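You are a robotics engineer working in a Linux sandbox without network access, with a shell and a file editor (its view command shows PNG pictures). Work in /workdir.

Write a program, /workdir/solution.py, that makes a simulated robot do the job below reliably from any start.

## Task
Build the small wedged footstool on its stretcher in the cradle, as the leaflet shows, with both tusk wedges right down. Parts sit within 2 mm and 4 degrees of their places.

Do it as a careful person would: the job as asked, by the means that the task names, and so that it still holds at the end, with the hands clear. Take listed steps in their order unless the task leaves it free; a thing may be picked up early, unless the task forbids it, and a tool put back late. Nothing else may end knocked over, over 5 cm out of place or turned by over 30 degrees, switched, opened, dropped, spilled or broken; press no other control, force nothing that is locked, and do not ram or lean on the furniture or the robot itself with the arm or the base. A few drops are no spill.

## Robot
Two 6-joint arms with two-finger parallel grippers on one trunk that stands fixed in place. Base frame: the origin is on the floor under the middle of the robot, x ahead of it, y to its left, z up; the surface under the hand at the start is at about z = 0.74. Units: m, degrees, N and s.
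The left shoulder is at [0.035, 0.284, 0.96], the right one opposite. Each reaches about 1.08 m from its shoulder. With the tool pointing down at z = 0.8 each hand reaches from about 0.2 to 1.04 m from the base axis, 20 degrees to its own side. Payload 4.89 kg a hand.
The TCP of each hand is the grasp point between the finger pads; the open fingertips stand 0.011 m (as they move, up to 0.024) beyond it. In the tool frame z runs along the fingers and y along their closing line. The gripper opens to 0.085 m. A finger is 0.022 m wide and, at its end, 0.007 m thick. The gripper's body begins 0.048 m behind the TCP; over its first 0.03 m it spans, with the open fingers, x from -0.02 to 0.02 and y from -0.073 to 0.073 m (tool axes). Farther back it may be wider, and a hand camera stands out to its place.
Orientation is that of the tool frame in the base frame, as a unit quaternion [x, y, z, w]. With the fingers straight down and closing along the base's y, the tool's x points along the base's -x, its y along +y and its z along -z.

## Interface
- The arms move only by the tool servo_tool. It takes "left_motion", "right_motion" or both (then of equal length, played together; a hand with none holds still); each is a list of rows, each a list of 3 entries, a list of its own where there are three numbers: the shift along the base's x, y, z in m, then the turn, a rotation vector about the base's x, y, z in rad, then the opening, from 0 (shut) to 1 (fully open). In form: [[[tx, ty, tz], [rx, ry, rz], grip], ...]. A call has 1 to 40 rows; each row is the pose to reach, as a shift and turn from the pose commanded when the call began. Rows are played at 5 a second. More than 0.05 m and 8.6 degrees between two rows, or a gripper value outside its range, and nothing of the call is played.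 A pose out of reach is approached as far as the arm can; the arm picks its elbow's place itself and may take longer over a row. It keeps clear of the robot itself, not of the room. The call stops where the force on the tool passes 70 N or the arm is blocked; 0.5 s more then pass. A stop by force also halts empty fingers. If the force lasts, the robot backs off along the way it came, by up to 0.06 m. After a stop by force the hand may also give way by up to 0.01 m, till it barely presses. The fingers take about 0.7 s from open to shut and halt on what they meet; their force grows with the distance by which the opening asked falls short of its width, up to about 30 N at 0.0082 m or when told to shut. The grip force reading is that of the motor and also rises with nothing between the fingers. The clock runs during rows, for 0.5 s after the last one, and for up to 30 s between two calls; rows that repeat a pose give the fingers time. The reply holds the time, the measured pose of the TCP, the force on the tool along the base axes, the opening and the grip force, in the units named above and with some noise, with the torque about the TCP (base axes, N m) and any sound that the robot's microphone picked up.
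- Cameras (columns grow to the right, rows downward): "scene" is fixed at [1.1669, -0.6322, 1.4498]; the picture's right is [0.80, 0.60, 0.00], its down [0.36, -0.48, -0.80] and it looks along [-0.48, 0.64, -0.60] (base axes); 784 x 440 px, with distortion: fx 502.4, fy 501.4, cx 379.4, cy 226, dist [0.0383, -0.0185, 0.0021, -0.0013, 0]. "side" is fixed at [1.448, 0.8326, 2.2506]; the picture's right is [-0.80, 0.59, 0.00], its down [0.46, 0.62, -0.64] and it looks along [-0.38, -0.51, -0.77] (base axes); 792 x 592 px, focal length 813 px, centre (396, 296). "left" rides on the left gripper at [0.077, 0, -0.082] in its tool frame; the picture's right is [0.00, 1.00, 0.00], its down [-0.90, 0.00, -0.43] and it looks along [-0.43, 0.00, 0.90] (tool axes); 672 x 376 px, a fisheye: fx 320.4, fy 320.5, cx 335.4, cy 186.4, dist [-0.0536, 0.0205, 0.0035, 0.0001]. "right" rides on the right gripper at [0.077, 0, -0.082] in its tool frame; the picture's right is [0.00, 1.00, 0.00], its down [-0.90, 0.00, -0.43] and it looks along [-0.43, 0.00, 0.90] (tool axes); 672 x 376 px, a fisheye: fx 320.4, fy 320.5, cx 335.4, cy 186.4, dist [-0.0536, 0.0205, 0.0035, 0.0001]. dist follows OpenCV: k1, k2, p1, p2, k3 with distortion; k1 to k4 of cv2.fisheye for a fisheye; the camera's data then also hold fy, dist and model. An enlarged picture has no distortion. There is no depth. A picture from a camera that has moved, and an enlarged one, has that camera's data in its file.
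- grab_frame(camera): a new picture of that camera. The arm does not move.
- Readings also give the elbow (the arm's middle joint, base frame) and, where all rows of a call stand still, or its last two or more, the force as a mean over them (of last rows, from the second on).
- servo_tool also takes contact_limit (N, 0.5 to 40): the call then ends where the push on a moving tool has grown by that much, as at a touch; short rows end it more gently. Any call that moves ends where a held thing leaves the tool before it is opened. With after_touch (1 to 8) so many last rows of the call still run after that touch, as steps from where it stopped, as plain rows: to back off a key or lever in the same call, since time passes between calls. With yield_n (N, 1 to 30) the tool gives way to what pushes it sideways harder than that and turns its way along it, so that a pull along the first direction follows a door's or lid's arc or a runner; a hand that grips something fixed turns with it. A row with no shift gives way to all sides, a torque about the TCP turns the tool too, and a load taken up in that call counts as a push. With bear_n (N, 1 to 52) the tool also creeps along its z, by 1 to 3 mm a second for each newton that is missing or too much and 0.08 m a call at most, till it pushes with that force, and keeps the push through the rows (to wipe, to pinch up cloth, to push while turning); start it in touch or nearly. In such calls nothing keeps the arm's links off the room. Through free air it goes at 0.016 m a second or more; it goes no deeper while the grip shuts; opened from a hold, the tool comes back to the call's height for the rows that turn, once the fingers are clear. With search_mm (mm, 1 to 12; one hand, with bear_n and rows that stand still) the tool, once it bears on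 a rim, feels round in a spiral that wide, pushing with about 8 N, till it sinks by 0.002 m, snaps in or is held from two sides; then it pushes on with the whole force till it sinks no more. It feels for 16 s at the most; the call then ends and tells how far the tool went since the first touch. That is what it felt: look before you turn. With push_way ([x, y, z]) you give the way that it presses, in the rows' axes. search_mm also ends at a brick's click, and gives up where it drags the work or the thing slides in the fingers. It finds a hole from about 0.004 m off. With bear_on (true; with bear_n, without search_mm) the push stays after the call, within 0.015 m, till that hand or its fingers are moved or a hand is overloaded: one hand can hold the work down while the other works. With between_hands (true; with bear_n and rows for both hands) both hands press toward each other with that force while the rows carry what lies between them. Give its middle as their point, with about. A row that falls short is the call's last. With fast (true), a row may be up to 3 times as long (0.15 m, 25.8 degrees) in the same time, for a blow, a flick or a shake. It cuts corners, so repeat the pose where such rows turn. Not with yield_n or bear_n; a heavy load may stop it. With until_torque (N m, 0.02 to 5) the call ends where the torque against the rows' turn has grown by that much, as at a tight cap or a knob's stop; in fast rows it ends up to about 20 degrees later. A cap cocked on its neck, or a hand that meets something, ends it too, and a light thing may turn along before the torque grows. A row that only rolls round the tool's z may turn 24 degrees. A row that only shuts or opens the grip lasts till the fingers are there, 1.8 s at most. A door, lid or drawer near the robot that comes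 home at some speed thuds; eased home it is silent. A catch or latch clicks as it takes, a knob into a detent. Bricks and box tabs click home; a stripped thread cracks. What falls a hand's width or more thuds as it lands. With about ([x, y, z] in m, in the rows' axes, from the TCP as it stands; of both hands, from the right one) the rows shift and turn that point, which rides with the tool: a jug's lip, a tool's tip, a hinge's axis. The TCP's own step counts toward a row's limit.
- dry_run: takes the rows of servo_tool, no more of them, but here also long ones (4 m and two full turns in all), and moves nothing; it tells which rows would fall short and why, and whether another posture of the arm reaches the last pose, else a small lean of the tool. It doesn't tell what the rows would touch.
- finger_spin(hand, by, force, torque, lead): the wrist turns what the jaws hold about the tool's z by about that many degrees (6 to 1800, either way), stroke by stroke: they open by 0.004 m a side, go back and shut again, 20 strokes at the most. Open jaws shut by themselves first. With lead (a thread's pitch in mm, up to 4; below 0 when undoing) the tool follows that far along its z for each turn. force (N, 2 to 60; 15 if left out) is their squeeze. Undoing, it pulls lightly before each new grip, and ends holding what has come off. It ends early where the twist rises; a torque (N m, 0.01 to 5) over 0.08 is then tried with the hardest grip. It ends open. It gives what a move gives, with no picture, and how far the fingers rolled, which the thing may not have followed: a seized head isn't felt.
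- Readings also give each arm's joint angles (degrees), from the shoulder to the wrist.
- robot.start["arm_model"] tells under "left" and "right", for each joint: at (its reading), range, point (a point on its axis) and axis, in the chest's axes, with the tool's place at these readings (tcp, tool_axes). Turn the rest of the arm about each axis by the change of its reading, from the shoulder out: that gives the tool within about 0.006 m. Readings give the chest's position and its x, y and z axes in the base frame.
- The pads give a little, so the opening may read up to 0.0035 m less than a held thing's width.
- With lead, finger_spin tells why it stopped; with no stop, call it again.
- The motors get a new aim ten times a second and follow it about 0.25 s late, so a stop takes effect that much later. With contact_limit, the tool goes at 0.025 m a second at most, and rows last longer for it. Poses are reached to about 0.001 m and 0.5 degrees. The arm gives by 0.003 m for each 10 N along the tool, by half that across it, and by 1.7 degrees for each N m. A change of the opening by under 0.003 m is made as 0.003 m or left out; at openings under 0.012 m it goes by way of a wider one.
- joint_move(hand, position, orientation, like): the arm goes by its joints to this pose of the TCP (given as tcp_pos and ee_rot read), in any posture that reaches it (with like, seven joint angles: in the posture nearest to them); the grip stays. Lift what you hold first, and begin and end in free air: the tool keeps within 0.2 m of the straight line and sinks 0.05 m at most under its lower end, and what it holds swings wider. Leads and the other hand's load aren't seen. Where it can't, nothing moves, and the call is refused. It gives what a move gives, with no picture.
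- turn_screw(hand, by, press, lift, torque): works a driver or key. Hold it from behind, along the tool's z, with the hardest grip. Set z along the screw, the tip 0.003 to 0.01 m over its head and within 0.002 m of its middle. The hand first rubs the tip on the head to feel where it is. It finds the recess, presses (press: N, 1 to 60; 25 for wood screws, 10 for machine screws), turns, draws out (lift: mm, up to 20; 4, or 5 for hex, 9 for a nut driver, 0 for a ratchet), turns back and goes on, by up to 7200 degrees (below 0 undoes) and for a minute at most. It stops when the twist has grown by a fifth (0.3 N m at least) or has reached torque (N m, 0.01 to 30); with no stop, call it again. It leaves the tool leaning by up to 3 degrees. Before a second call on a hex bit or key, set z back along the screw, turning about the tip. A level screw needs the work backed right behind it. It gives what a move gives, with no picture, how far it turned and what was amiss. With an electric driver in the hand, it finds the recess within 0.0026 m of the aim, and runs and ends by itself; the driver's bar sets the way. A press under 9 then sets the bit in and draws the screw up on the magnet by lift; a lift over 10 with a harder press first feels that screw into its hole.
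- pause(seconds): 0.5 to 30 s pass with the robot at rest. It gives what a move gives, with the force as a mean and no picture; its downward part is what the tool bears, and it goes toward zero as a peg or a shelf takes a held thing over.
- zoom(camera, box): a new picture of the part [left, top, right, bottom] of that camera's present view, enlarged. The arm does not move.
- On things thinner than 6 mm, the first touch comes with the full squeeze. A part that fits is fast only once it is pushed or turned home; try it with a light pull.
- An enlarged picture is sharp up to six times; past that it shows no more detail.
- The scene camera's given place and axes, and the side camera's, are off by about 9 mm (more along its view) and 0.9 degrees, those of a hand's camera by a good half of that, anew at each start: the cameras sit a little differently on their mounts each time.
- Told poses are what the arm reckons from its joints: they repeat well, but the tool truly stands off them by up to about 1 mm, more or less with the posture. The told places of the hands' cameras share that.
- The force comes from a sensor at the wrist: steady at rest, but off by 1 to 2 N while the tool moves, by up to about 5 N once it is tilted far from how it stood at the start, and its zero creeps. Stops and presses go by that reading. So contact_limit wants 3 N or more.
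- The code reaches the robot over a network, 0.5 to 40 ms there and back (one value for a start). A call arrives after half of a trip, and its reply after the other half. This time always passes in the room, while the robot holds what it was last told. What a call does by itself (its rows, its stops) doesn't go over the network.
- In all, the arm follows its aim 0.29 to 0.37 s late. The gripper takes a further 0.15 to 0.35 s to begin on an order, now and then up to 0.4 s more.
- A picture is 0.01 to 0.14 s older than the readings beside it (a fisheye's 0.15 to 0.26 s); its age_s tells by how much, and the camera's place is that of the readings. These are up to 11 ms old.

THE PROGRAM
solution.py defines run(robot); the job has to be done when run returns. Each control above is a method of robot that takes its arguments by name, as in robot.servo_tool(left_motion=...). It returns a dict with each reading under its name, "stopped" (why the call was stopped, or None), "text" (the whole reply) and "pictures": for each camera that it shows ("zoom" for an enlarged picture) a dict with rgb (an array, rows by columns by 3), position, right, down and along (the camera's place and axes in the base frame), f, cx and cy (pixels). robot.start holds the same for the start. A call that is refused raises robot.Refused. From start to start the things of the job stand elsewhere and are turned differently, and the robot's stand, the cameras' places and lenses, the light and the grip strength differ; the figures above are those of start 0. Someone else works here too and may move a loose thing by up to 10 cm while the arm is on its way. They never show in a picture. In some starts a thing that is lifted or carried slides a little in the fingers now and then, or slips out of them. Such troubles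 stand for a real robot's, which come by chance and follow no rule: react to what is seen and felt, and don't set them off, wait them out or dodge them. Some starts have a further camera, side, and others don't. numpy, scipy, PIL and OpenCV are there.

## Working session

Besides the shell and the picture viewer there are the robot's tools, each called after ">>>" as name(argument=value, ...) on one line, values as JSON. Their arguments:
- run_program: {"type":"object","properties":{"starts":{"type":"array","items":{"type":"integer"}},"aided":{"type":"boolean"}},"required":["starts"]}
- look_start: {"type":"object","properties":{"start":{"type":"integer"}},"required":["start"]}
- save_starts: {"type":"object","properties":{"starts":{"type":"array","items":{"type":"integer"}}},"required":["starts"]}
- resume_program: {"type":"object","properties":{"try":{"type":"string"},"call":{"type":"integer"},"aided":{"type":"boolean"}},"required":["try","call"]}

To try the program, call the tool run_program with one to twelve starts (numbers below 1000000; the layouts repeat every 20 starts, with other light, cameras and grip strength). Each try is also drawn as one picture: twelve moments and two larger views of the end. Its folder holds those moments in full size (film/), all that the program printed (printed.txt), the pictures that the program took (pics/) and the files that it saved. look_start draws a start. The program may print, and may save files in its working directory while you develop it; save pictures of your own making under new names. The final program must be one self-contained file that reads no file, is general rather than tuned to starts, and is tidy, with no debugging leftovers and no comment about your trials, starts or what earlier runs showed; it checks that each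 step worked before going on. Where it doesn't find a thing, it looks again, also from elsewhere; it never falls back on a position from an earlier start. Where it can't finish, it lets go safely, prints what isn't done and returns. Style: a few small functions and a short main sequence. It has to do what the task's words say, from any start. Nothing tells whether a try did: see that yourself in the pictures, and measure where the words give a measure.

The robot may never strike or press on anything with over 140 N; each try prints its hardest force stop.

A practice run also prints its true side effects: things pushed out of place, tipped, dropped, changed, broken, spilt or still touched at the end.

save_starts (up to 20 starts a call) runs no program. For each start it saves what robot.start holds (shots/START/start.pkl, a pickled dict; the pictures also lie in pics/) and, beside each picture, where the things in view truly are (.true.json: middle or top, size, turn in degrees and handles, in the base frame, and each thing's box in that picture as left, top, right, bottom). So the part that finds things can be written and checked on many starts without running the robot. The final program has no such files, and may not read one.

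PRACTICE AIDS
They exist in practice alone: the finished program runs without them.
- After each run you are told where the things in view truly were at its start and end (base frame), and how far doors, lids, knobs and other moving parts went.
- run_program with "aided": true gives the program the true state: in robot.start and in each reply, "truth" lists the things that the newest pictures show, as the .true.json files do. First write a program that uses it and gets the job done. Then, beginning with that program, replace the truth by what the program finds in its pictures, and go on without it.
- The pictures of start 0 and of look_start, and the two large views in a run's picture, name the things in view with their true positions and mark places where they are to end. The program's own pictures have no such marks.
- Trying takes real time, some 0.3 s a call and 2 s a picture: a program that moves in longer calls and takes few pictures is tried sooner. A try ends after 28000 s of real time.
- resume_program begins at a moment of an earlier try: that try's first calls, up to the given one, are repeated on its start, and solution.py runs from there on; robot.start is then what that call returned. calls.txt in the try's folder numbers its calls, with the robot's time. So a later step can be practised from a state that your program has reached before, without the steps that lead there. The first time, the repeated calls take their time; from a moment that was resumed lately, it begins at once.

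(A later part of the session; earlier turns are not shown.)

```bash
cd /workdir && cat src/30_vision.py src/40_arm.py
```

```text
# ---------------------------------------------------------------- vision

class Body:
    """A shape at a pose: in the base frame, or in the tool frame of the arm that holds it."""

    def __init__(self, name, shape, at):
        self.name, self.shape, self.at, self.holder = name, shape, at, None

    def frame(self, view):
        """The frame that the pose is given in, as it stood for a picture."""
        return view.tools[self.holder] if self.holder else np.eye(4)

    def placed(self, view):
        return self.frame(view) @ self.at

    def settle(self):
        """Takes a free body that seems all but level to be so; tells whether it is."""
        level = not self.holder and apart(self.at, levelled(self.at))[1] < 2
        if level:
            self.at = levelled(self.at)
        return level


class View:
    """An undistorted picture by a hand's camera, with the hands as they stood when it was taken."""

    def __init__(self, arm, picture, arms):
        self.arm, self.told, self.sway = arm, camera_pose(picture), np.zeros(6)
        self.focal, self.centre = picture['f'], np.array([picture['cx'], picture['cy']]) - 0.5
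        self.image = cv2.GaussianBlur(np.asarray(picture['rgb'], np.float32), (0, 0), 1.0)
        self.extent = np.array(self.image.shape[1::-1])
        self.tools = {each: each.tool for each in arms}
        self.hands = [Body('hand', hand_shape(round(each.gap), each is not arm), each.tool) for each in arms]
        self.map_edges()

    @property
    def at(self):
        return self.told @ nudged(np.eye(4), self.arm.mount_error + self.sway)

    def project(self, points):
        local = apply(inv(self.at), points)
        return self.focal * local[..., :2] / np.maximum(local[..., 2:], 0.01) + self.centre

    def visible_edges(self, body, scene):
        """Those edge points of the body that lie in the picture, hidden by neither a body nor a hand."""
        points = apply(body.placed(self), body.shape.edges)
        pixels = self.project(points)
        seen = ((pixels > 6) & (pixels < self.extent - 7)).all(1)
        for other in dict.fromkeys([body] + scene + self.hands):
            back = inv(other.placed(self))
            seen[seen] = ~other.shape.hides((back @ self.at)[:3, 3], apply(back, points[seen]))
        return np.flatnonzero(seen)

    def map_edges(self, explained=()):
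        """Notes, for twelve directions, how far each pixel is from an edge that faces that way and that
        belongs to none of the explained bodies."""
        image = np.log(cv2.GaussianBlur(self.image, (0, 0), 1.0) + 30) * 1000
        slopes = [cv2.Sobel(image, cv2.CV_32F, *order).astype(np.int16) for order in ((1, 0), (0, 1))]
        edges = cv2.Canny(*slopes, 130, 260, L2gradient=True)
        for body in explained:
            chosen = self.visible_edges(body, explained)
            strokes = body.shape.edges[chosen, None] + body.shape.tangents[chosen, None] * [[-0.5], [0.5]]
            cv2.polylines(edges, np.int32(self.project(apply(body.placed(self), strokes)) + 0.5), False, 0, 5)
        rows, columns = np.nonzero(edges)
        doubled = ((slopes[0][rows, columns] + 1j * slopes[1][rows, columns]) ** 2).sum(1)
        plain = np.ones((12, *edges.shape), np.uint8)
        plain[:, rows, columns] = np.abs(np.angle(doubled * np.exp(-1j * np.arange(12)[:, None] * np.pi / 6))) > 0.5
        self.edge_distances = np.uint8([np.minimum(cv2.distanceTransform(way, cv2.DIST_L2, 3), 255) for way in plain])
        self.edge_distances[:, [0, -1]] = self.edge_distances[:, :, [0, -1]] = 255

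    def likeness(self, shape, seen, reach):
        """For each pose in the camera's frame, the share of the shape's edges with one like them within reach."""
        seen = np.float32(seen)
        aspect = shape.aspects[np.argmin(np.einsum('nji,nj->ni', seen[:, :3, :3], seen[:, :3, 3]) @ DIRECTIONS.T, 1)]
        x, y, z = apply(seen, np.float32(shape.edges)[aspect]).T
        dx, dy, dz = (np.float32(shape.tangents)[aspect] @ seen[:, :3, :3].swapaxes(1, 2)).T
        scale = self.focal / np.maximum(z, 0.01)
        column = np.clip(x * scale + self.centre[0] + 0.5, 0, self.extent[0] - 1).astype(int)
        row = np.clip(y * scale + self.centre[1] + 0.5, 0, self.extent[1] - 1).astype(int)
        way = np.rint(np.arctan2(z * dx - x * dz, y * dz - z * dy) * 12 / np.pi).astype(int)
        alike, unlike = (np.maximum(1 - self.edge_distances[(way + k) % 12, row, column] / (reach * MM * scale + 1), 0)
                         for k in (0, 6))
        return (alike - 0.5 * unlike).mean(0)

    def edge_offsets(self, pixels, normals, reach):
        """Offset (px) of the likeliest edge along each normal within its reach, and its clarity (0 to 1)."""
        steps = np.arange(-int(reach.max()) - 3, int(reach.max()) + 4)
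        along = normals[:, ::-1] * [1, -1]
        lines = pixels[:, None] + steps[:, None] * normals[:, None]
        colours = np.mean([cv2.remap(self.image, (lines + k * along[:, None]).astype(np.float32), None,
                                     cv2.INTER_LINEAR, borderMode=cv2.BORDER_REPLICATE) for k in (-3, -1, 1, 3)], 0)
        slope = np.linalg.norm(colours[:, 2:] - colours[:, :-2], axis=2)
        before, here, after = slope[:, :-2], slope[:, 1:-1], slope[:, 2:]
        offsets = steps[2:-2] + 0.5 * (after - before) / np.maximum(2 * here - before - after, 1e-6)
        contrast = here / (np.linalg.norm(colours[:, 2:-2], axis=2) + 60)
        clarity = contrast ** 2 / (contrast ** 2 + 0.03 ** 2)
        clarity *= (here >= before) & (here > after) & (np.abs(offsets) < reach[:, None])
        best = np.arange(len(pixels)), np.argmax(clarity * np.exp(-(offsets / reach[:, None]) ** 2), axis=1)
        return offsets[best] * (clarity[best] > 0), clarity[best]

    def match(self, body, chosen, reach):
        """Matches chosen edge points: misses (m), clarities, a pixel's size there (m), and how the misses
        depend on a nudge of the body and of the camera."""
        placed, eye = body.placed(self), self.at
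        points = apply(placed, body.shape.edges[chosen])
        local = apply(inv(eye), points)
        across = unit(np.cross(local, body.shape.tangents[chosen] @ placed[:3, :3].T @ eye[:3, :3]))
        pixel = local[:, 2] / self.focal * np.linalg.norm(across[:, :2], axis=1) + 1e-9
        offsets, clarity = self.edge_offsets(self.project(points), unit(across[:, :2]), np.clip(reach / pixel, 2, 80))
        frame = eye[:3, :3].T @ placed[:3, :3] @ body.at[:3, :3].T
        lever = body.shape.edges[chosen] @ body.at[:3, :3].T
        by_body = np.hstack([across @ frame, np.cross(lever, across @ frame)])
        return offsets * pixel, clarity, pixel, by_body, -np.hstack([across, np.cross(local, across)])


SEEN, SURE = 0.42, 0.55
SWAY = leeway(0.25, 0.25, 0.25, 0.03, 0.03, 0.03)
MOUNT_PLAY = leeway(5, 5, 5, 0.6, 0.6, 0.6)


def fit(views, free, scene, reaches=(2.5, 1.5, 0.8)):
    """Fits the bodies, and the cameras of any arms, that free gives a leeway to the pictures' edges, which are
    sought within ever shorter reaches (mm)."""
    bodies = [item for item in free if isinstance(item, Body)]
    slots = {item: np.arange(6) + 6 * i for i, item in enumerate([*free, *views])}
    prior = np.concatenate([free.get(item, SWAY) for item in slots]) ** -2.0
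    moved = np.zeros(len(prior))
    for view in views:
        view.sway = np.zeros(6)
    for reach in np.array(reaches) * MM:
        pairs = [(view, body, view.visible_edges(body, scene)) for view in views for body in bodies]
        for _ in range(3):
            normal, pull = np.diag(prior), -prior * moved
            for view, body, chosen in (pair for pair in pairs if len(pair[2])):
                miss, clarity, pixel, by_body, by_camera = view.match(body, chosen, reach)
                items = [item for item in (body, view, view.arm) if item in slots]
                slot = np.concatenate([slots[item] for item in items])
                rows = np.hstack([by_body] + [by_camera] * (len(items) - 1))
                scale = np.maximum(reach / 2.5, 0.8 * pixel)
                weight = clarity / (1 + (miss / scale) ** 2) ** 2 / (1.5 * scale) ** 2
                normal[np.ix_(slot, slot)] += rows.T * weight @ rows
                pull[slot] += rows.T @ (weight * miss)
            step = np.linalg.solve(normal, pull)
            moved += step
            for item, slot in slots.items():
                if item in bodies:
                    item.at = nudged(item.at, step[slot])
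                elif item in views:
                    item.sway += step[slot]
                else:
                    item.mount_error += step[slot]


def support(views, body, scene):
    """The share of the body's visible edges that the pictures confirm."""
    confirmed, total = 0, 10
    for view in views:
        chosen = view.visible_edges(body, scene)
        if len(chosen):
            miss, clarity, pixel, _, _ = view.match(body, chosen, 0.8 * MM)
            confirmed += body.shape.weights[chosen] @ (clarity * np.exp(-(miss / np.maximum(0.5 * MM, 1.2 * pixel)) ** 2))
            total += body.shape.weights[chosen].sum()
    return confirmed / total


def scattered(at, spread, count):
    return nudged(at, RNG.normal(size=(count, 6)) * spread)


def sift(rate, poses, stride, reach):
    """Lets many guessed poses climb toward a higher rating in ever shorter random strides, dropping the poorest
    as they go. The best come first."""
    for count, rounds in ((1500, 8), (400, 15), (120, 25), (40, 30)):
        scores = np.concatenate([rate(poses[i:i + 2000], reach) for i in range(0, len(poses), 2000)])
        best = np.argsort(-scores)[:min(count, len(poses) // 3)]
        poses, scores = poses[best], scores[best]
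        for _ in range(rounds):
            tried = scattered(poses, stride * (RNG.random((len(poses), 6)) < 0.5), len(poses))
            rated = rate(tried, reach)
            poses[rated > scores], scores = tried[rated > scores], np.maximum(rated, scores)
        stride, reach = stride * 0.55, reach * 0.6
    return poses[np.argsort(-scores)]


def rating(views, body):
    """Rates poses of the body by all the pictures."""
    return lambda poses, reach: sum(view.likeness(body.shape, inv(view.at) @ body.frame(view) @ poses, reach)
                                    for view in views)


def best_fit(views, body, scene, guesses, play):
    """Fits the body from each guess and keeps the best pose, a level one in doubt; tells its support."""
    results = []
    for guess in guesses:
        body.at = guess
        fit(views, {body: play}, scene)
        confirmed = support(views, body, scene)
        results.append((confirmed + 0.04 * body.settle(), confirmed, body.at))
    _, confirmed, body.at = max(results, key=lambda result: result[0])
    return confirmed


def track(views, body, scene, play):
    """Follows a body that has moved by about the play at most; tells its support."""
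    before = body.at
    nearby = [sift(rating(views, body), scattered(before, spread, 2000), spread / 2, 8)[0]
              for spread in (play, play * [1, 1, 1, 0, 0, 0])]
    confirmed = best_fit(views, body, scene, [before] + nearby, play / 3)
    if confirmed < SEEN:
        body.at = before
    return confirmed


def calibrate(views, jig):
    """Finds how the cameras sit on their mounts: the jig is sought in each picture alone, then all are reconciled."""
    play = {jig: leeway(15, 15, 15, 0.02, 0.02, 1.5), **{view.arm: MOUNT_PLAY for view in views}}
    marks = []
    for view in views:
        alone = sift(rating([view], jig), scattered(jig.at, play[jig], 1000), leeway(4, 4, 4, 0.4, 0.4, 0.5), 16)[0]
        points = JIG.edges[view.visible_edges(jig, [])][::10]
        marks.append((view, points, view.project(apply(alone, points))))

    def misses(steps, guess=jig.at):
        for item, step in zip(play, steps.reshape(-1, 6)):
            if item is jig:
                jig.at = nudged(guess, step * play[jig])
            else:
                item.mount_error = step * MOUNT_PLAY
        return np.concatenate([steps] + [(view.project(apply(jig.at, points)) - pixels).ravel() / 3
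                                         for view, points, pixels in marks])

    misses(least_squares(misses, np.zeros(6 * len(play)), loss='soft_l1').x)
    fit(views, play, [], (6, 4, 3, 2))


def camera_pose(picture):
    axes = np.column_stack([picture[key] for key in ('right', 'down', 'along')])
    return pose(picture['position'], turn_of(axes))


# ---------------------------------------------------------------- arms

class Arm:
    """An arm with its gripper and its camera; side is 1 on the left and -1 on the right."""
    UPPER, FORE, OFFSET, WRIST, HAND = 0.425, 0.392, 0.134, 0.1, 0.242

    def __init__(self, robot, name, side):
        self.robot, self.name, self.side = robot, name, side
        self.base = np.add(robot.start['chest position'], robot.start['arm_model'][name]['point'][0])
        self.read(robot.start)
        self.lens = robot.grab_frame(camera=name)['pictures'][name]
        self.mount, self.mount_error = inv(self.tool) @ camera_pose(self.lens), np.zeros(6)
        self.opening = min(self.gap / 85, 1)
        self.rest = pose(self.base + [0.47, 0, 0.14], (0, 180, 0))

    def read(self, reply):
        turned = Rotation.from_quat(reply[f'{self.name}_ee_rot']).as_rotvec(degrees=True)
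        self.tool = pose(reply[f'{self.name}_tcp_pos'], turned)
        self.gap = max(reply[f'{self.name}_finger_gap'] / MM, 0)
        self.force = np.array(reply[f'{self.name}_wrist_force'])

    def play(self, steps, **options):
        """Plays one call's rows and tells why it stopped, if it did."""
        rows = [[list(step[:3]), list(step[3:]), self.opening] for step in steps]
        reply = self.robot.servo_tool(**{f'{self.name}_motion': rows}, **options)
        self.read(reply)
        return reply['stopped']

    def move(self, *path, speed=200, touch=None):
        """Goes through the poses at up to this speed (mm/s). Tells whether a touch of so many newtons ended it."""
        poses = [self.tool]
        for target in path:
            last, (distance, angle) = poses[-1], apart(poses[-1], target)
            count = int(max(distance * 5 / speed, angle / min(8, speed / 10))) + 1
            poses += [nudged(last, step_between(last, target) * (k + 1) / count) for k in range(count)]
        poses += poses[-1:] * 2
        for done in range(0, len(poses) - 1, 22):
            steps = [step_between(poses[done], target) for target in poses[done + 1:done + 23]]
            stopped = self.play(steps, **({'contact_limit': touch} if touch else {}))
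            if stopped and (not touch or 'left the tool' in stopped):
                raise Mishap(stopped)
            if stopped:
                return True
        return False

    def grip(self, gap):
        """Drives the fingers to this gap (mm)."""
        if self.opening != min(gap / 85, 1):
            self.opening = min(gap / 85, 1)
            self.play(np.zeros((3, 6)))

    def picture(self, target, radius):
        """An enlarged picture of what lies within this radius (mm) of the target."""
        ray = apply(inv(self.tool @ self.mount), target)[0]
        extent = np.array(self.lens['rgb'].shape[1::-1])
        middle = [self.lens['cx'], self.lens['cy']] + self.lens['f'] * unit(ray[:2]) * np.arccos(unit(ray)[2])
        middle = np.clip(middle, 60, extent - 60)
        half = np.clip(self.lens['f'] * np.arctan(radius * MM / np.linalg.norm(ray)), 56, 240)
        half = np.minimum(half, np.minimum(middle, extent - middle))
        corners = [int(edge) for edge in (*middle - half, *middle + half)]
        return self.robot.zoom(camera=self.name, box=corners)['pictures']['zoom']

    def wrist_axes(self, places, pointing):
        """For TCPs and the ways that the fingers point: the wrist, the elbow's axis and the middle wrist joint's."""
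        wrist = places - self.HAND * pointing
        x, y, _ = (wrist - self.base).T
        heading = np.arctan2(y, x) + self.side * np.arcsin(np.minimum(self.OFFSET / np.hypot(x, y), 1))
        across = np.stack([-np.sin(heading), np.cos(heading), 0 * heading], -1)
        return wrist, across, unit(np.cross(pointing, across))

    def roll(self, tools):
        """The angle (degrees) of the last joint at these poses of the tool."""
        ahead = self.wrist_axes(tools[:, :3, 3], tools[:, :3, 2])[2]
        return np.degrees(np.arctan2((ahead * tools[:, :3, 1]).sum(1), -(ahead * tools[:, :3, 0]).sum(1)))

    def posture(self, tools):
        """For poses of the tool: points along the arm's links, and how much of its range it needs (1 is all)."""
        wrist, across, ahead = self.wrist_axes(tools[:, :3, 3], tools[:, :3, 2])
        inward = -self.side * self.OFFSET * across
        span = wrist - self.WRIST * ahead - inward - self.base
        length = np.linalg.norm(span, axis=1, keepdims=True)
        along = np.minimum((self.UPPER ** 2 - self.FORE ** 2 + length ** 2) / (2 * length), self.UPPER)
        elbow = self.base + unit(span) * along + np.cross(unit(span), across) * np.sqrt(self.UPPER ** 2 - along ** 2)
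        joints = [self.base + inward, elbow + inward, elbow, self.base + span, self.base + span + inward, wrist]
        links = np.hstack([np.linspace(a, b, 8, axis=1) for a, b in zip(joints, joints[1:])])
        sideways = np.abs((across * tools[:, :3, 2]).sum(1))
        return links, np.max([length[:, 0] / 0.806, np.abs(self.roll(tools)) / 165, sideways / 0.9], axis=0)

    def way(self, start, target, spacing):
        """Poses in a straight line from start to target, turning the way that the last joint allows."""
        rolls = self.roll(np.array([start, target]))
        distance, angle = apart(start, target)
        count = int(max(distance, 5 * angle, 5 * np.ptp(rolls)) / spacing) + 2
        places, pointing = (np.linspace(start[:3, k], target[:3, k], count) for k in (3, 2))
        pointing, roll = unit(pointing), np.radians(np.linspace(*rolls, count))[:, None]
        ahead = self.wrist_axes(places, pointing)[2]
        x = -np.cos(roll) * ahead - np.sin(roll) * np.cross(pointing, ahead)
        tools = np.tile(np.eye(4), (count, 1, 1))
        tools[:, :3] = np.stack([x, np.cross(pointing, x), pointing, places], -1)
        return tools
```

```bash
cd /workdir && cat src/50_space.py src/60_find.py
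```

```text
# ---------------------------------------------------------------- the workplace

class Relief:
    """A height map of the table and of bodies on it, all grown by a margin (mm)."""

    def __init__(self, jig, bodies, margin):
        self.origin = jig.at[:2, 3] - 0.7
        self.heights = np.full((1400, 1400), jig.at[2, 3] + (margin - 12) * MM, np.float32)
        for body in bodies:
            for corners, planes in zip(body.shape.solids, body.shape.planes):
                corners, (a, b, c, d) = apply(body.at, corners), (planes @ inv(body.at)).T
                low, high = self.cells(corners.min(0) - margin * MM), self.cells(corners.max(0) + margin * MM) + 1
                x, y = (self.origin[k] + np.arange(low[k], high[k]) * MM for k in (0, 1))
                crossing = (margin * MM - d - a * x[:, None, None] - b * y[:, None]) / (c + 1e-9)
                top, bottom = crossing[..., c > -1e-9].min(2), crossing[..., c < -1e-9].max(2)
                patch = self.heights[low[0]:high[0], low[1]:high[1]]
                patch[:] = np.maximum(patch, np.where(top > bottom, top, 0))

    def cells(self, points):
        return np.clip((points[..., :2] - self.origin) / MM + 0.5, 0, 1399).astype(int)

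    def lift(self, poses, cloud):
        """How far a cloud of points has to be raised from each of the poses to be clear."""
        lifts = [np.zeros(0)]
        for done in range(0, len(poses), 100):
            points = apply(poses[done:done + 100], cloud)
            cells = self.cells(points)
            lifts.append((self.heights[cells[..., 0], cells[..., 1]] - points[..., 2]).max(1, initial=0))
        return np.concatenate(lifts)


class Shop:
    """The arms, and the things where they are thought to be."""

    def __init__(self, robot):
        self.arms = [Arm(robot, 'right', -1), Arm(robot, 'left', 1)]
        self.jig, self.leaflet = Body('jig', JIG, np.eye(4)), Body('leaflet', LEAFLET, LEAFLET_PLACE)
        self.stretcher, self.seat = Body('stretcher', STRETCHER, CRADLE), Body('seat', SEAT, RACKS[SEAT][0])
        self.ends = [Body('end', END, rack) for rack in RACKS[END]]
        self.wedges = [Body('wedge', WEDGE, rack) for rack in RACKS[WEDGE]]
        self.parts = [self.stretcher, *self.ends, self.seat, *self.wedges]
        self.bodies = [self.jig, self.leaflet, *self.parts]
        self.driven, self.mishaps = set(), 0

    def standing(self, but=None):
        return [body for body in self.bodies if body is not but and not body.holder]

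    def mounted(self, but=()):
        """The stretcher and the parts that are on it."""
        return [part for part in self.parts if part not in but and apart(part.at, self.stretcher.at)[0] < 125]

    def relief(self, margin, but=None):
        return Relief(self.jig, self.standing(but), margin)

    def other(self, arm):
        return self.arms[arm is self.arms[0]]

    def allows(self, arm, tools):
        """Which poses of the tool the arm reaches with its links clear of the things and of the other arm, and
        without straying toward whatever stands beside the jig."""
        links, strain = arm.posture(tools)
        other = self.other(arm)
        things = cKDTree(np.vstack([apply(body.at, body.shape.cloud) for body in self.standing()]))
        limb = cKDTree(np.vstack([other.posture(other.tool[None])[0][0], apply(other.tool, [0, 0, -0.12])]))
        near = [np.isfinite(tree.query(links, distance_upper_bound=gap)[0]).any(1)
                for tree, gap in ((things, 0.07), (limb, 0.15))]
        bound = max(arm.side * self.jig.at[1, 3] + 0.58, arm.side * arm.rest[1, 3] + arm.OFFSET)
        return (strain < 1) & ~near[0] & ~near[1] & (arm.side * links[..., 1] < bound).all(1)

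    def view(self, arm, target, radius):
        return View(arm, arm.picture(target, radius), self.arms)


def route(shop, arm, start, target, cloud, relief, spacing):
    """A path that rises just enough for the cloud to clear the relief; None if the arm can't follow it."""
    way = arm.way(start, target, spacing)
    lift = relief.lift(way, cloud)
    needed = np.maximum(way[:, 2, 3], maximum_filter1d((way[:, 2, 3] + lift) * (lift > 0), 3))
    needed = np.minimum(np.maximum.accumulate(needed), np.maximum.accumulate(needed[::-1])[::-1])
    astray = not shop.allows(arm, start[None])[0]
    for extra in (0, 0.03, 0.06, 0.1):
        way[:, 2, 3] = needed + extra
        allowed = np.r_[shop.allows(arm, way[1:-1]), True]
        if allowed[allowed.argmax() if astray else 0:].all():
            return list(way)
    return None


def travel(shop, arm, target):
    """Takes an empty hand to the target, well clear of everything."""
    if max(apart(arm.tool, target)) < 2:
        return
    cloud = hand_shape(round(arm.gap)).cloud
    path = first(route(shop, arm, arm.tool, target, cloud, shop.relief(margin), margin) for margin in (30, 15, 8))
    if not path:
        raise Mishap(f'there is no free way for the {arm.name} hand')
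    arm.move(*path, target)
    if max(apart(arm.tool, target)) > 4 or np.linalg.norm(arm.force) > 12:
        raise Mishap(f'the {arm.name} hand was held up')


def ball_round(points, border):
    """Centre and radius (mm) of a ball that holds the points with this border."""
    centre = (points.min(0) + points.max(0)) / 2
    return centre, np.linalg.norm(points - centre, axis=1).max() / MM + border


def viewpoints(shop, arm, target):
    """Poses of the tool above everything on the table from which its camera has the target in plain sight."""
    tools = np.array([turn(z=yaw) @ turn(y=180 + lean) for yaw in range(0, 360, 20) for lean in (-15, 0, 20)])
    sight = tools[:, :3, :3] @ unit(np.array([-3, 0, 4]))
    offset = tools[:, :3, :3] @ arm.mount[:3, 3]
    height = shop.jig.at[2, 3] + 0.29 + offset[:, 2:] - target[2]
    tools[:, :3, 3] = target + sight * height / sight[:, 2:] - offset
    return tools[shop.allows(arm, tools) & (shop.relief(20).lift(tools, hand_shape(85).cloud) == 0)]


def look_round(shop, arm, clouds, count, border=25):
    """Pictures of the clouds of points from several sides, chosen so that none of the clouds is hidden."""
    target, radius = ball_round(np.vstack(clouds), border)
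    tools = viewpoints(shop, arm, target)
    eyes = (tools @ arm.mount)[:, :3, 3]
    points = np.vstack([RNG.choice(cloud, 80) for cloud in clouds])
    hidden = [[body.shape.hides(eye, apply(inv(body.at), points)) for eye in apply(inv(body.at), eyes)]
              for body in shop.standing()]
    merit = np.prod(1.02 - np.any(hidden, axis=0).reshape(-1, len(clouds), 80).mean(2), axis=1) ** (1 / len(clouds))
    views = []
    for _ in range(min(count, len(tools))):
        detour = np.abs(arm.roll(tools) - arm.roll(arm.tool[None]))
        best = np.argmax(merit * RNG.uniform(0.9, 1, len(tools)) / (1 + detour / 200))
        travel(shop, arm, tools[best])
        arm.grip(85)
        views.append(shop.view(arm, target, radius))
        merit *= np.minimum(np.linalg.norm(unit(eyes - target) - unit(eyes[best] - target), axis=1), 0.8) ** 2
    return views


# ---------------------------------------------------------------- finding things

SIDES_UP = np.array([turn(), turn(x=180), turn(x=90), turn(x=-90), turn(y=90), turn(y=-90)])
JOSTLED = leeway(5, 5, 3, 2, 2, 3)
STILL = leeway(1, 1, 0.5, 0.3, 0.3, 0.5)


@contextmanager
def riding(parts, base):
    """Keeps the parts in their places on the base while that is located anew."""
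    places = [inv(base.at) @ part.at for part in parts]
    try:
        yield
    finally:
        for part, place in zip(parts, places):
            part.at = base.at @ place


def reconcile(shop, views, bodies, arms=()):
    """Fits the bodies, and the arms' cameras, all at once."""
    fit(views, {**dict.fromkeys(bodies, STILL), **dict.fromkeys(arms, MOUNT_PLAY)}, shop.bodies, (1.5, 0.8))
    for body in bodies:
        body.settle()


def overview(shop):
    """Finds the jig and the leaflet roughly, in wide pictures from high above."""
    views = []
    for arm in shop.arms:
        for ahead, yaw in ((150, 12), (230, 40)):
            above = shift(ahead, -150 * arm.side, 30) @ arm.rest @ turn(z=yaw * arm.side)
            arm.move(scattered(above, leeway(15, 15, 0, 0, 0, 4), 1)[0])
            views.append(shop.view(arm, apply(arm.tool @ arm.mount, Z)[0], 1000))
        arm.move(arm.rest)
    guesses = nudged(shift(800, 0, 752), RNG.uniform(-1, 1, (30000, 6)) * leeway(250, 300, 20, 0, 0, 180))
    shop.jig.at = sift(rating(views, shop.jig), guesses, leeway(15, 15, 6, 0, 0, 2.5), 25)[0]
    guesses = scattered(shop.jig.at @ LEAFLET_PLACE, leeway(60, 80, 0, 0, 0, 12), 10000)
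    shop.leaflet.at = sift(rating(views, shop.leaflet), guesses, leeway(10, 10, 0, 0, 0, 2), 20)[0]
    return views


def survey(shop):
    """Finds everything: each part where it was last, at first in its rack, or else wherever it has got to."""
    with riding(shop.parts, shop.jig):
        wide, views = overview(shop), []
    for arm in shop.arms:
        half = np.array(box(120, (40 * arm.side, 360 * arm.side), (40,))) * MM
        views += look_round(shop, arm, [apply(shop.jig.at, half)], 4)
        travel(shop, arm, arm.rest)
    with riding(shop.parts, shop.jig):
        calibrate(wide + views, shop.jig)
    supports = {part: track(views, part, shop.bodies, JOSTLED) for part in shop.parts}
    reconcile(shop, views, [shop.jig] + [part for part in shop.parts if supports[part] > SURE], shop.arms)
    if any(support([view for view in views if view.arm is arm], shop.jig, shop.bodies) < SEEN for arm in shop.arms):
        raise Mishap('the jig was not made out')
    track(wide + views, shop.leaflet, shop.bodies, leeway(10, 10, 10, 0.01, 0.01, 2))
    for part in sorted(shop.parts, key=supports.get):
        if supports[part] <= SURE:
            search(shop, views, part)
            seek(shop, part)


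def fallen_poses(shop, part, count):
    """Random poses in which the part lies or leans on the jig, most of them near where it was last."""
    poses = SIDES_UP[RNG.integers(len(SIDES_UP), size=count)]
    tipped = RNG.random((count, 1)) < 0.5
    poses = nudged(poses, RNG.uniform(-1, 1, (count, 6)) * np.eye(6)[RNG.integers(3, 5, count)] * tipped)
    poses = nudged(poses, RNG.uniform(-np.pi, np.pi, (count, 1)) * np.eye(6)[5])
    poses[:, :2, 3] = part.at[:2, 3] + RNG.normal(size=(count, 2)) * RNG.choice([0.03, 0.06, 0.15], (count, 1))
    propped = RNG.exponential(0.03, count) * (RNG.random(count) < 0.4)
    poses[:, 2, 3] = shop.jig.at[2, 3] + propped - apply(poses, part.shape.corners)[..., 2].min(1)
    return poses


def search(shop, views, part):
    """Looks for the part among the edges that nothing else explains; tells the support of the best pose."""
    others = shop.standing(but=part)
    for view in views:
        view.map_edges(others)
    guesses = []
    for at in sift(rating(views, part), fallen_poses(shop, part, 60000), leeway(8, 8, 5, 8, 8, 10), 12):
        if all(max(apart(at, part.shape.like(other, at))) > 6 for other in guesses):
            guesses.append(at)
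    guesses = guesses[:6] + [guesses[0] @ turn(z=180), part.at] + [shop.jig.at @ rack for rack in RACKS[part.shape]]
    guesses += [shop.stretcher.at @ home @ shift(z=z) for home in HOMES.get(part.shape, []) for z in (0, 4)]
    vacant = [at for at in guesses if all(apart(at, body.at)[0] > 12 for body in others)]
    return best_fit(views, part, others, vacant, leeway(3, 3, 3, 5, 5, 5))


def seek(shop, part):
    """Finds a part from close by that is somewhere near where it is thought to be, however it lies."""
    last, arm = part.at, shop.arms[int(part.at[1, 3] > 0)]
    travel(shop, shop.other(arm), shop.other(arm).rest)
    views = look_round(shop, arm, [apply(part.at, part.shape.edges)], 3, border=60)
    travel(shop, arm, arm.rest)
    if search(shop, views, part) < SEEN:
        part.at = last
        raise Mishap(f'the {part.name} was not found')
    part.at = part.shape.like(part.at, shop.jig.at @ RACKS[part.shape][0])


def inspect(shop, arm, parts, count=3):
    """Looks closely at the parts and notes where they are; what else is on the stretcher is taken to go with it."""
    travel(shop, shop.other(arm), shop.other(arm).rest)
    views = look_round(shop, arm, [apply(part.at, part.shape.edges) for part in parts], count)
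    with riding(shop.mounted(but=parts), shop.stretcher):
        for part in parts:
            if track(views, part, shop.bodies, JOSTLED) < SEEN:
                raise Mishap(f'the {part.name} is not where it should be')
        reconcile(shop, views, parts)
```

```bash
cd /workdir && cat src/70_handle.py src/80_job.py
```

```text
# ---------------------------------------------------------------- handling

Goal = namedtuple('Goal', 'base offset cost drop slant', defaults=(0, 0, 0))
Plan = namedtuple('Plan', 'cost part arm grasp goal')
STAND_OFF = shift(z=-60)
IN_HAND = leeway(6, 0.3, 6, 0.5, 6, 0.5)
STAGE = 18


class Planner:
    """Chooses arm and grasp for taking a part to a goal: a pose on a base, above which it may be let go by
    the goal's drop (mm)."""

    def __init__(self, shop, part):
        self.shop, self.part = shop, part
        self.holds = list(product(shop.arms, GRASPS[part.shape]))
        self.tight, self.roomy = shop.relief(1, but=part), shop.relief(6, but=part)

    def costs(self, at, drop=0, wanted=None):
        """What each arm and grasp costs with the part at this pose; infinite where it can't be held so."""
        costs = np.full(len(self.holds), np.inf)
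        for arm in self.shop.arms:
            chosen = np.array([i for i, hold in enumerate(self.holds) if hold[0] is arm
                               and (wanted is None or wanted[i]) and (at @ hold[1].at)[2, 2] < -0.45], int)
            tools = at @ np.reshape([self.holds[i][1].at for i in chosen], (-1, 4, 4))
            reached = self.shop.allows(arm, tools) & self.shop.allows(arm, tools @ STAND_OFF)
            for i, tool, strain in zip(chosen[reached], tools[reached], arm.posture(tools[reached])[1]):
                grasp = self.holds[i][1]
                short = self.shortfall(tool, grasp.width) / MM
                if short <= drop:
                    costs[i] = grasp.cost / 2 + 60 * (1 + tool[2, 2]) + 30 * strain + 2 * short
        return costs

    def shortfall(self, tool, width):
        """How far above this pose the hand has to stay when it comes, shuts on this width, opens and leaves."""
        shut, opened = (hand_shape(round(width) + slack).cloud for slack in (0, SLACK))
        return max(self.tight.lift(tool[None], np.vstack([shut, opened]))[0],
                   self.roomy.lift(np.array([tool, tool @ STAND_OFF]), opened[opened[:, 2] < -0.04]).max())

    def cheapest(self, start, goals):
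        """The cheapest plan for going straight to one of the goals, given the costs at the start."""
        plans = []
        for goal in goals:
            at = goal.base.at @ goal.offset
            distance, angle = apart(self.part.at, at)
            costs = start + self.costs(at, goal.drop, np.isfinite(start)) + goal.cost + distance / 20 + angle / 10
            costs += RNG.uniform(0, 4 * self.shop.mishaps, len(costs))
            plans += [Plan(cost, self.part, *hold, goal) for cost, hold in zip(costs, self.holds) if cost < np.inf]
        for plan in sorted(plans, key=lambda plan: plan.cost)[:20]:
            tools = (at @ plan.grasp.at for at in (self.part.at, plan.goal.base.at @ plan.goal.offset))
            if self.carrying(plan.arm, plan.grasp, *tools):
                return plan
        return None

    def carrying(self, arm, grasp, start, target):
        """A low path for the hand with the part in it, ending just above the target, and with room below the part
        if the arm's reach allows."""
        held = apply(inv(grasp.at), self.part.shape.cloud)
        clouds = (np.vstack([hand_shape(round(grasp.width)).cloud, held, held - room * MM * target[2, :3]])
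                  for room in (10, 0))
        return first(route(self.shop, arm, start, target, cloud, self.roomy, 8) for cloud in clouds)

    def resting_places(self):
        """Poses in which the part rests on the free stretches of the jig that are nearest to it."""
        jig, crowded = self.shop.jig, self.shop.relief(20, but=self.part)
        spots = [shift(x, y) for x in (-90, -20, 40, 110) for y in range(-350, 351, 70)]
        spots.sort(key=lambda spot: apart(jig.at @ spot, self.part.at)[0] + 1000 * abs(spot[1, 3]))
        for side, yaw in product(RESTS[self.part.shape], range(0, 360, 45)):
            lying = turn(z=yaw) @ side
            offsets = np.array(spots) @ pose(-Z * apply(lying, self.part.shape.corners)[:, 2].min()) @ lying
            free = crowded.lift(jig.at @ shift(z=21) @ offsets, self.part.shape.edges) == 0
            free &= (np.abs(apply(offsets, self.part.shape.corners)[..., :2]) < [0.185, 0.44]).all((1, 2))
            yield from offsets[free][:8:2]

    def plan(self, goals):
        """The next move toward one of the goals: straight there, or to where the part can be taken anew."""
        start = self.costs(self.part.at)
        direct = self.cheapest(start, goals)
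        if direct or np.isinf(start).all():
            return direct
        final = np.min([self.costs(goal.base.at @ goal.offset, goal.drop) + goal.cost for goal in goals], axis=0)
        stops = []
        for offset in self.resting_places():
            at = self.shop.jig.at @ offset
            if np.isfinite(self.costs(at, 0, np.isfinite(start))).any():
                onward = (self.costs(at, 0, np.isfinite(final)) + final).min()
                stops.append(Goal(self.shop.jig, offset, min(onward, 1000)))
        return self.cheapest(start, stops)

    def way_out(self):
        """The shifts along the straight, level way that takes the part farthest from everything else."""
        crowded = self.shop.relief(40, but=self.part)
        ways = [[turn(z=yaw) @ shift(length) @ turn(z=-yaw) for length in range(0, 70, 10)] for yaw in range(0, 360, 15)]
        poses = np.vstack(ways) @ self.part.at
        hindrance = 10 * self.tight.lift(poses, self.part.shape.edges) + crowded.lift(poses, self.part.shape.edges)
        hindrance += 3 * np.maximum(np.abs((inv(self.shop.jig.at) @ poses)[:, :2, 3]) - [0.125, 0.38], 0).sum(1)
        return np.array(ways[hindrance.reshape(len(ways), -1).sum(1).argmin()])

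    def stroke(self, shifts):
        """An arm, and a pose as upright as may be, for shut fingertips that bear on the part through these shifts."""
        points = apply(self.part.at, self.part.shape.cloud)
        tops = points[self.part.shape.distance(apply(inv(self.part.at), points - 3.5 * MM * Z)) < -3 * MM]
        for lean in np.linspace(0, 60, 3000) * RNG.choice([-1, 1], 3000):
            tool = pose(RNG.choice(tops), Z * RNG.uniform(0, 360)) @ turn(y=180 + lean)
            tool = tool @ turn(x=RNG.uniform(-0.5, 0.5) * lean) @ shift(-8 * np.sign(lean), 0, -fingertip(0))
            if not any(self.shortfall(at, 0) for at in shifts @ tool):
                for arm in self.shop.arms:
                    if self.shop.allows(arm, np.array([shift(z=40) @ tool, *shifts @ tool])).all():
                        return arm, tool
        raise Mishap(f'the {self.part.name} cannot be reached where it lies')


RESTS = {END: [turn(), turn(y=90), turn(y=-90)], SEAT: [turn(), turn(x=180)], STRETCHER: SIDES_UP[:4],
         WEDGE: [turn(x=85), turn(x=-85), turn(y=80), turn(y=-90)]}


def glance(shop, arms, shape, *poses):
    """Pictures, from where these hands are, that take in the shape at these poses."""
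    return [shop.view(arm, *ball_round(np.vstack(apply(np.array(poses), shape.corners)), 20)) for arm in arms]


def take(shop, arm, part, grasp):
    """Shuts the hand on the part, once a last look has shown it to be still there."""
    travel(shop, arm, part.at @ grasp.at @ STAND_OFF)
    if track(glance(shop, [arm], part.shape, part.at), part, shop.bodies, STILL) < SEEN:
        raise Mishap(f'the {part.name} has moved')
    arm.grip(grasp.width + SLACK)
    arm.move(part.at @ grasp.at @ shift(z=-45), part.at @ grasp.at, speed=25, touch=6)
    if apart(arm.tool, part.at @ grasp.at)[0] > 3:
        arm.move(arm.tool @ shift(z=-40), speed=40)
        raise Mishap(f'the fingers met something before they were round the {part.name}')
    arm.grip(0)
    if abs(arm.gap - grasp.width + 1) > 3:
        arm.grip(arm.gap + SLACK)
        raise Mishap(f'the fingers did not shut squarely on the {part.name}')
    shop.driven.discard(part)
    held = inv(arm.tool) @ part.at
    part.at, part.holder = nudged(held, step_between(held, inv(grasp.at)) * [0, 1, 0, 1, 0, 1]), arm


def release(arm, part):
    """Opens the hand a little and draws it back."""
    part.at, part.holder = arm.tool @ part.at, None
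    arm.grip(arm.gap + SLACK)
    arm.move(arm.tool @ shift(z=-40), speed=50)


def sight(shop, views, part):
    """Notes how the part lies in the hand; which way round a wedge is may show only now that its blade is bare."""
    confirmed = track(views, part, shop.bodies, IN_HAND)
    if confirmed < SEEN:
        raise Mishap(f'the {part.name} is not in the hand as it should be')
    held = part.at
    if part.shape is WEDGE and best_fit(views, part, shop.bodies, [held @ turn(z=180)], IN_HAND / 3) < confirmed + 0.05:
        part.at = held


def aim(shop, arm, part, goal):
    """Sights the held part, and tells where the same pictures show its goal. It takes two to range a wedge."""
    cameras = shop.arms if part.shape is WEDGE else [arm]
    views = glance(shop, cameras, part.shape, arm.tool @ part.at, goal.base.at @ goal.offset)
    sight(shop, views, part)
    before = goal.base.at
    fit(views, {part: IN_HAND / 3, goal.base: leeway(0.5, 0.5, 0.2, 0.01, 0.01, 0.1)}, shop.bodies)
    seen, goal.base.at = goal.base.at, before
    return seen @ goal.offset


def carry(shop, planner, arm, part, place):
    """Takes the held part to just above the place, by feel and in stages, with a look at it after each stage or
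    touch; tells if it got there."""
    touches = 0
    for _ in range(20):
        path = planner.carrying(arm, Grasp(inv(part.at), arm.gap, 0), arm.tool, place @ inv(part.at))
        if not path or touches > 4:
            break
        if arm.move(*path[:STAGE], speed=45, touch=4):
            touches += 1
        elif len(path) <= STAGE:
            return True
        sight(shop, glance(shop, [arm], part.shape, arm.tool @ part.at), part)
    return False


def set_down(shop, planner, arm, part, goal):
    """Lowers the held part onto its goal by feel, a little to one side if it lands too high; tells if it is down."""
    for attempt in range(6):
        if not carry(shop, planner, arm, part, goal.base.at @ goal.offset):
            break
        place = scattered(aim(shop, arm, part, goal), leeway(1, 1, 0, 0, 0, 0) * attempt / 3, 1)[0]
        target, rise = place @ inv(part.at), Z + place[:3, 0] * goal.slant
        above = pose(rise * (arm.tool[2, 3] - target[2, 3])) @ target
        target = pose(rise * min(planner.shortfall(target, arm.gap), goal.drop * MM)) @ target
        arm.move(above, above, shift(z=0 if goal.drop else -6) @ target, speed=12, touch=6 + attempt)
        if arm.tool[2, 3] - target[2, 3] < 5 * MM:
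            return True
    return False


def rake(shop, planner, part):
    """Drags a part that lies too near something to be taken into the open, under shut fingertips."""
    shifts = planner.way_out()
    arm, tool = planner.stroke(shifts)
    arm.grip(0)
    travel(shop, arm, shift(z=15) @ tool)
    if arm.move(shift(z=-8) @ tool, speed=10, touch=4):
        arm.move(*shift(z=-2) @ shifts @ arm.tool, speed=20, touch=20)
        part.at = shifts[-1] @ part.at
    arm.move(shift(z=15) @ arm.tool, speed=40)
    seek(shop, part)


def bring(shop, parts, goals):
    """Makes the next move that takes one of the parts toward one of the goals; puts it back if it won't go."""
    for arm in shop.arms:
        travel(shop, arm, arm.rest)
    planners = {part: Planner(shop, part) for part in parts}
    plans = [plan for plan in (planner.plan(goals) for planner in planners.values()) if plan]
    if not plans:
        return rake(shop, planners[parts[0]], parts[0])
    _, part, arm, grasp, goal = min(plans, key=lambda plan: plan.cost)
    if goal.base is shop.stretcher:
        inspect(shop, arm, shop.mounted(but=shop.wedges), 2)
    inspect(shop, arm, [part], 2)
    planner, origin = Planner(shop, part), Goal(shop.jig, inv(shop.jig.at) @ part.at)
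    take(shop, arm, part, grasp)
    if not set_down(shop, planner, arm, part, goal):
        set_down(shop, planner, arm, part, origin)
        raise Mishap(f'the {part.name} does not go to its place')
    release(arm, part)
    part.at = goal.base.at @ goal.offset
    inspect(shop, arm, shop.mounted(but=set(shop.wedges) - {part}) if goal.base is shop.stretcher else [part])


# ---------------------------------------------------------------- the job

FINGERS_DOWN = shift(z=fingertip(0)) @ turn(x=180)
SITTING = {END: [2.2, 3, 3, 3.5], WEDGE: [3, 3, 1.8, 4], SEAT: [3, 3, 1.8, 3.5]}


def misfit(part, place):
    """How far the part is from this pose: along the pose's axes (mm), and turned (degrees)."""
    at = part.shape.like(part.at, place)
    return np.r_[np.abs((inv(place) @ at)[:3, 3]) / MM, apart(place, at)[1]]


def sits(part, place):
    return (misfit(part, place) < SITTING[part.shape]).all()


def back_stretcher(shop, arm, tenon):
    """Sets shut fingers where this tenon's tip belongs, so that the stretcher can't slide that way."""
    cradle = shop.jig.at @ CRADLE
    stop = cradle @ tenon @ shift(139, 0, -8) @ FINGERS_DOWN
    arm.grip(0)
    travel(shop, arm, stop @ shift(x=8 + apart(cradle, shop.stretcher.at)[0]))
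    arm.move(stop, speed=15, touch=12)
    if (inv(cradle @ tenon) @ shop.stretcher.at)[0, 3] > MM:
        shop.stretcher.at = cradle


def slide_on(shop, end, side):
    """Slides an end that stands before its tenon up to the shoulder, while the other hand backs the stretcher."""
    arm, helper = shop.arms[side], shop.arms[1 - side]
    inspect(shop, arm, [end, shop.stretcher], 2)
    end.at = END.like(end.at, shop.stretcher.at @ TENONS[side])
    above_shoulder = grasps((0, 0, 45), X, -Z, 18, [15], [0], 0)
    take(shop, arm, end, min(above_shoulder, key=lambda grasp: (end.at @ grasp.at)[0, 0]))
    back_stretcher(shop, helper, TENONS[1 - side])
    height = (arm.tool @ end.at)[2, 3] + 0.8 * MM
    for attempt in range(5):
        axis = aim(shop, arm, end, Goal(shop.stretcher, HOMES[END][side])) @ shift(y=RNG.normal() * attempt / 3)
        start, home = (axis @ pose(X * (inv(axis) @ at)[0, 3]) @ turn(y=0.6)
                       for at in (arm.tool @ end.at, shop.jig.at @ CRADLE @ HOMES[END][side] @ shift(-2.5)))
        start[2, 3] = home[2, 3] = height
        arm.move(start @ inv(end.at), speed=15, touch=9)
        arm.move(home @ inv(end.at), speed=12, touch=9 + 3 * attempt)
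        if apart(arm.tool @ end.at, home)[0] < 7:
            break
        arm.move(start @ inv(end.at), speed=25, touch=9)
    end.at, shop.stretcher.at = end.at @ shift(2), shop.jig.at @ CRADLE
    release(arm, end)
    helper.move(helper.tool @ shift(x=8), speed=25)
    inspect(shop, arm, shop.mounted(but=shop.wedges))


def drive_wedge(shop, wedge, side):
    """Presses a wedge that is in its slot right down, with shut fingers."""
    arm, home = shop.arms[side], shop.stretcher.at @ HOMES[WEDGE][side]
    top = home @ shift(5, 0, 33.5) @ FINGERS_DOWN
    travel(shop, shop.other(arm), shop.other(arm).rest)
    arm.grip(0)
    travel(shop, arm, shift(z=misfit(wedge, home)[2] + 10) @ top)
    arm.move(shift(z=-7) @ top, speed=10, touch=10)
    if arm.tool[2, 3] - top[2, 3] < 2 * MM:
        wedge.at = home
        shop.driven.add(wedge)
    arm.move(shift(z=15) @ arm.tool, speed=40)
    inspect(shop, arm, shop.mounted(but=set(shop.wedges) - {wedge}))


def end_goals(shop, sides):
    """Where an end is stood before it is slid on: in line with a free tenon, just off its tip."""
    along = (inv(shop.jig.at @ CRADLE) @ shop.stretcher.at)[0, 3] / MM
    return [Goal(shop.jig, CRADLE @ shift(np.clip(along, -30, 30)) @ HOMES[END][side] @ shift(63) @ symmetry)
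            for side in sides for symmetry in END.symmetries]


def wedge_goals(shop, sides):
    """The free slots and, for a wedge that has to be taken anew, the holder's free pockets."""
    pockets = [pocket @ turn(z=yaw) for pocket in RACKS[WEDGE] for yaw in (0, 180)
               if all(apart(wedge.at, shop.jig.at @ pocket)[0] > 20 for wedge in shop.wedges)]
    return ([Goal(shop.stretcher, HOMES[WEDGE][side] @ shift(1, 0, 1), 0, 36, 0.055) for side in sides]
            + [Goal(shop.jig, pocket @ shift(z=1), 150, 20, 0.055) for pocket in pockets])


def pair_step(shop, parts, started, goals, finish):
    """The next step for a pair of like parts; one that is within the started misfit of a home only wants finishing."""
    homes = [shop.stretcher.at @ home for home in HOMES[parts[0].shape]]
    sides = {part: side for part in parts for side in (0, 1) if (misfit(part, homes[side]) < started).all()}
    loose = [part for part in parts if part not in sides]
    stray = [part for part in loose if all(misfit(part, shop.jig.at @ rack).max() > 15 for rack in RACKS[part.shape])]
    unfinished = [part for part, side in sides.items()
                  if not sits(part, homes[side]) or part in shop.wedges and part not in shop.driven]
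    if unfinished and not stray:
        part = max(unfinished, key=lambda part: misfit(part, homes[sides[part]]).max())
        return partial(finish, shop, part, sides[part])
    return loose and partial(bring, shop, stray or loose, goals(shop, {0, 1} - set(sides.values())))


def single_step(shop, part, base, offset):
    return partial(bring, shop, [part], [Goal(base, offset @ symmetry) for symmetry in part.shape.symmetries])


def open_steps(shop):
    """What is still to be done, in the leaflet's order, each with the call that does it next."""
    cradled = (misfit(shop.stretcher, shop.jig.at @ CRADLE) < [30, 3, 10, 12]).all()
    seated = sits(shop.seat, shop.stretcher.at @ HOMES[SEAT][0])
    steps = {'the stretcher': not cradled and single_step(shop, shop.stretcher, shop.jig, CRADLE),
             'the ends': pair_step(shop, shop.ends, [90, 8, 4, 8], end_goals, slide_on),
             'the wedges': pair_step(shop, shop.wedges, [8, 4, 38, 20], wedge_goals, drive_wedge),
             'the seat': not seated and single_step(shop, shop.seat, shop.stretcher, HOMES[SEAT][0])}
    return {name: step for name, step in steps.items() if step}


def next_step(shop):
    """The first of the open steps; but a seat that is in the way of earlier ones goes back to its rack."""
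    steps = open_steps(shop)
    if set(steps) - {'the seat'} and apart(shop.seat.at, shop.stretcher.at)[0] < 260:
        return single_step(shop, shop.seat, shop.jig, RACKS[SEAT][0])
    return next(iter(steps.values()), None)


def stand_clear(shop):
    """Sets down whatever is held, and takes both hands up and away."""
    for part in shop.parts:
        arm = part.holder
        if arm and arm.gap > 5:
            arm.move(shift(z=-200) @ arm.tool, speed=20, touch=4)
            release(arm, part)
        elif arm:
            part.at, part.holder = arm.tool @ part.at, None
            arm.move(shift(z=60) @ arm.tool, speed=40)
    for arm in shop.arms:
        travel(shop, arm, arm.rest)
        arm.grip(85)


def build(shop):
    """Takes stock, and does step after step, each checked by a look, till none is left."""
    stand_clear(shop)
    survey(shop)
    for _ in range(MOST_STEPS):
        step = next_step(shop)
        if not step:
            return stand_clear(shop)
        step()
    raise Mishap('the work makes no headway')


def run(robot):
    shop = Shop(robot)
    while shop.mishaps < MOST_MISHAPS:
        try:
            build(shop)
            return print('The footstool is built.')
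        except (Mishap, robot.Refused) as mishap:
            print(f'Mishap: {mishap}')
            shop.mishaps += 1
    with suppress(Mishap, robot.Refused):
        stand_clear(shop)
    print('Not done:', ', '.join(open_steps(shop)) or 'the last check')


MOST_MISHAPS, MOST_STEPS = 6, 16
```

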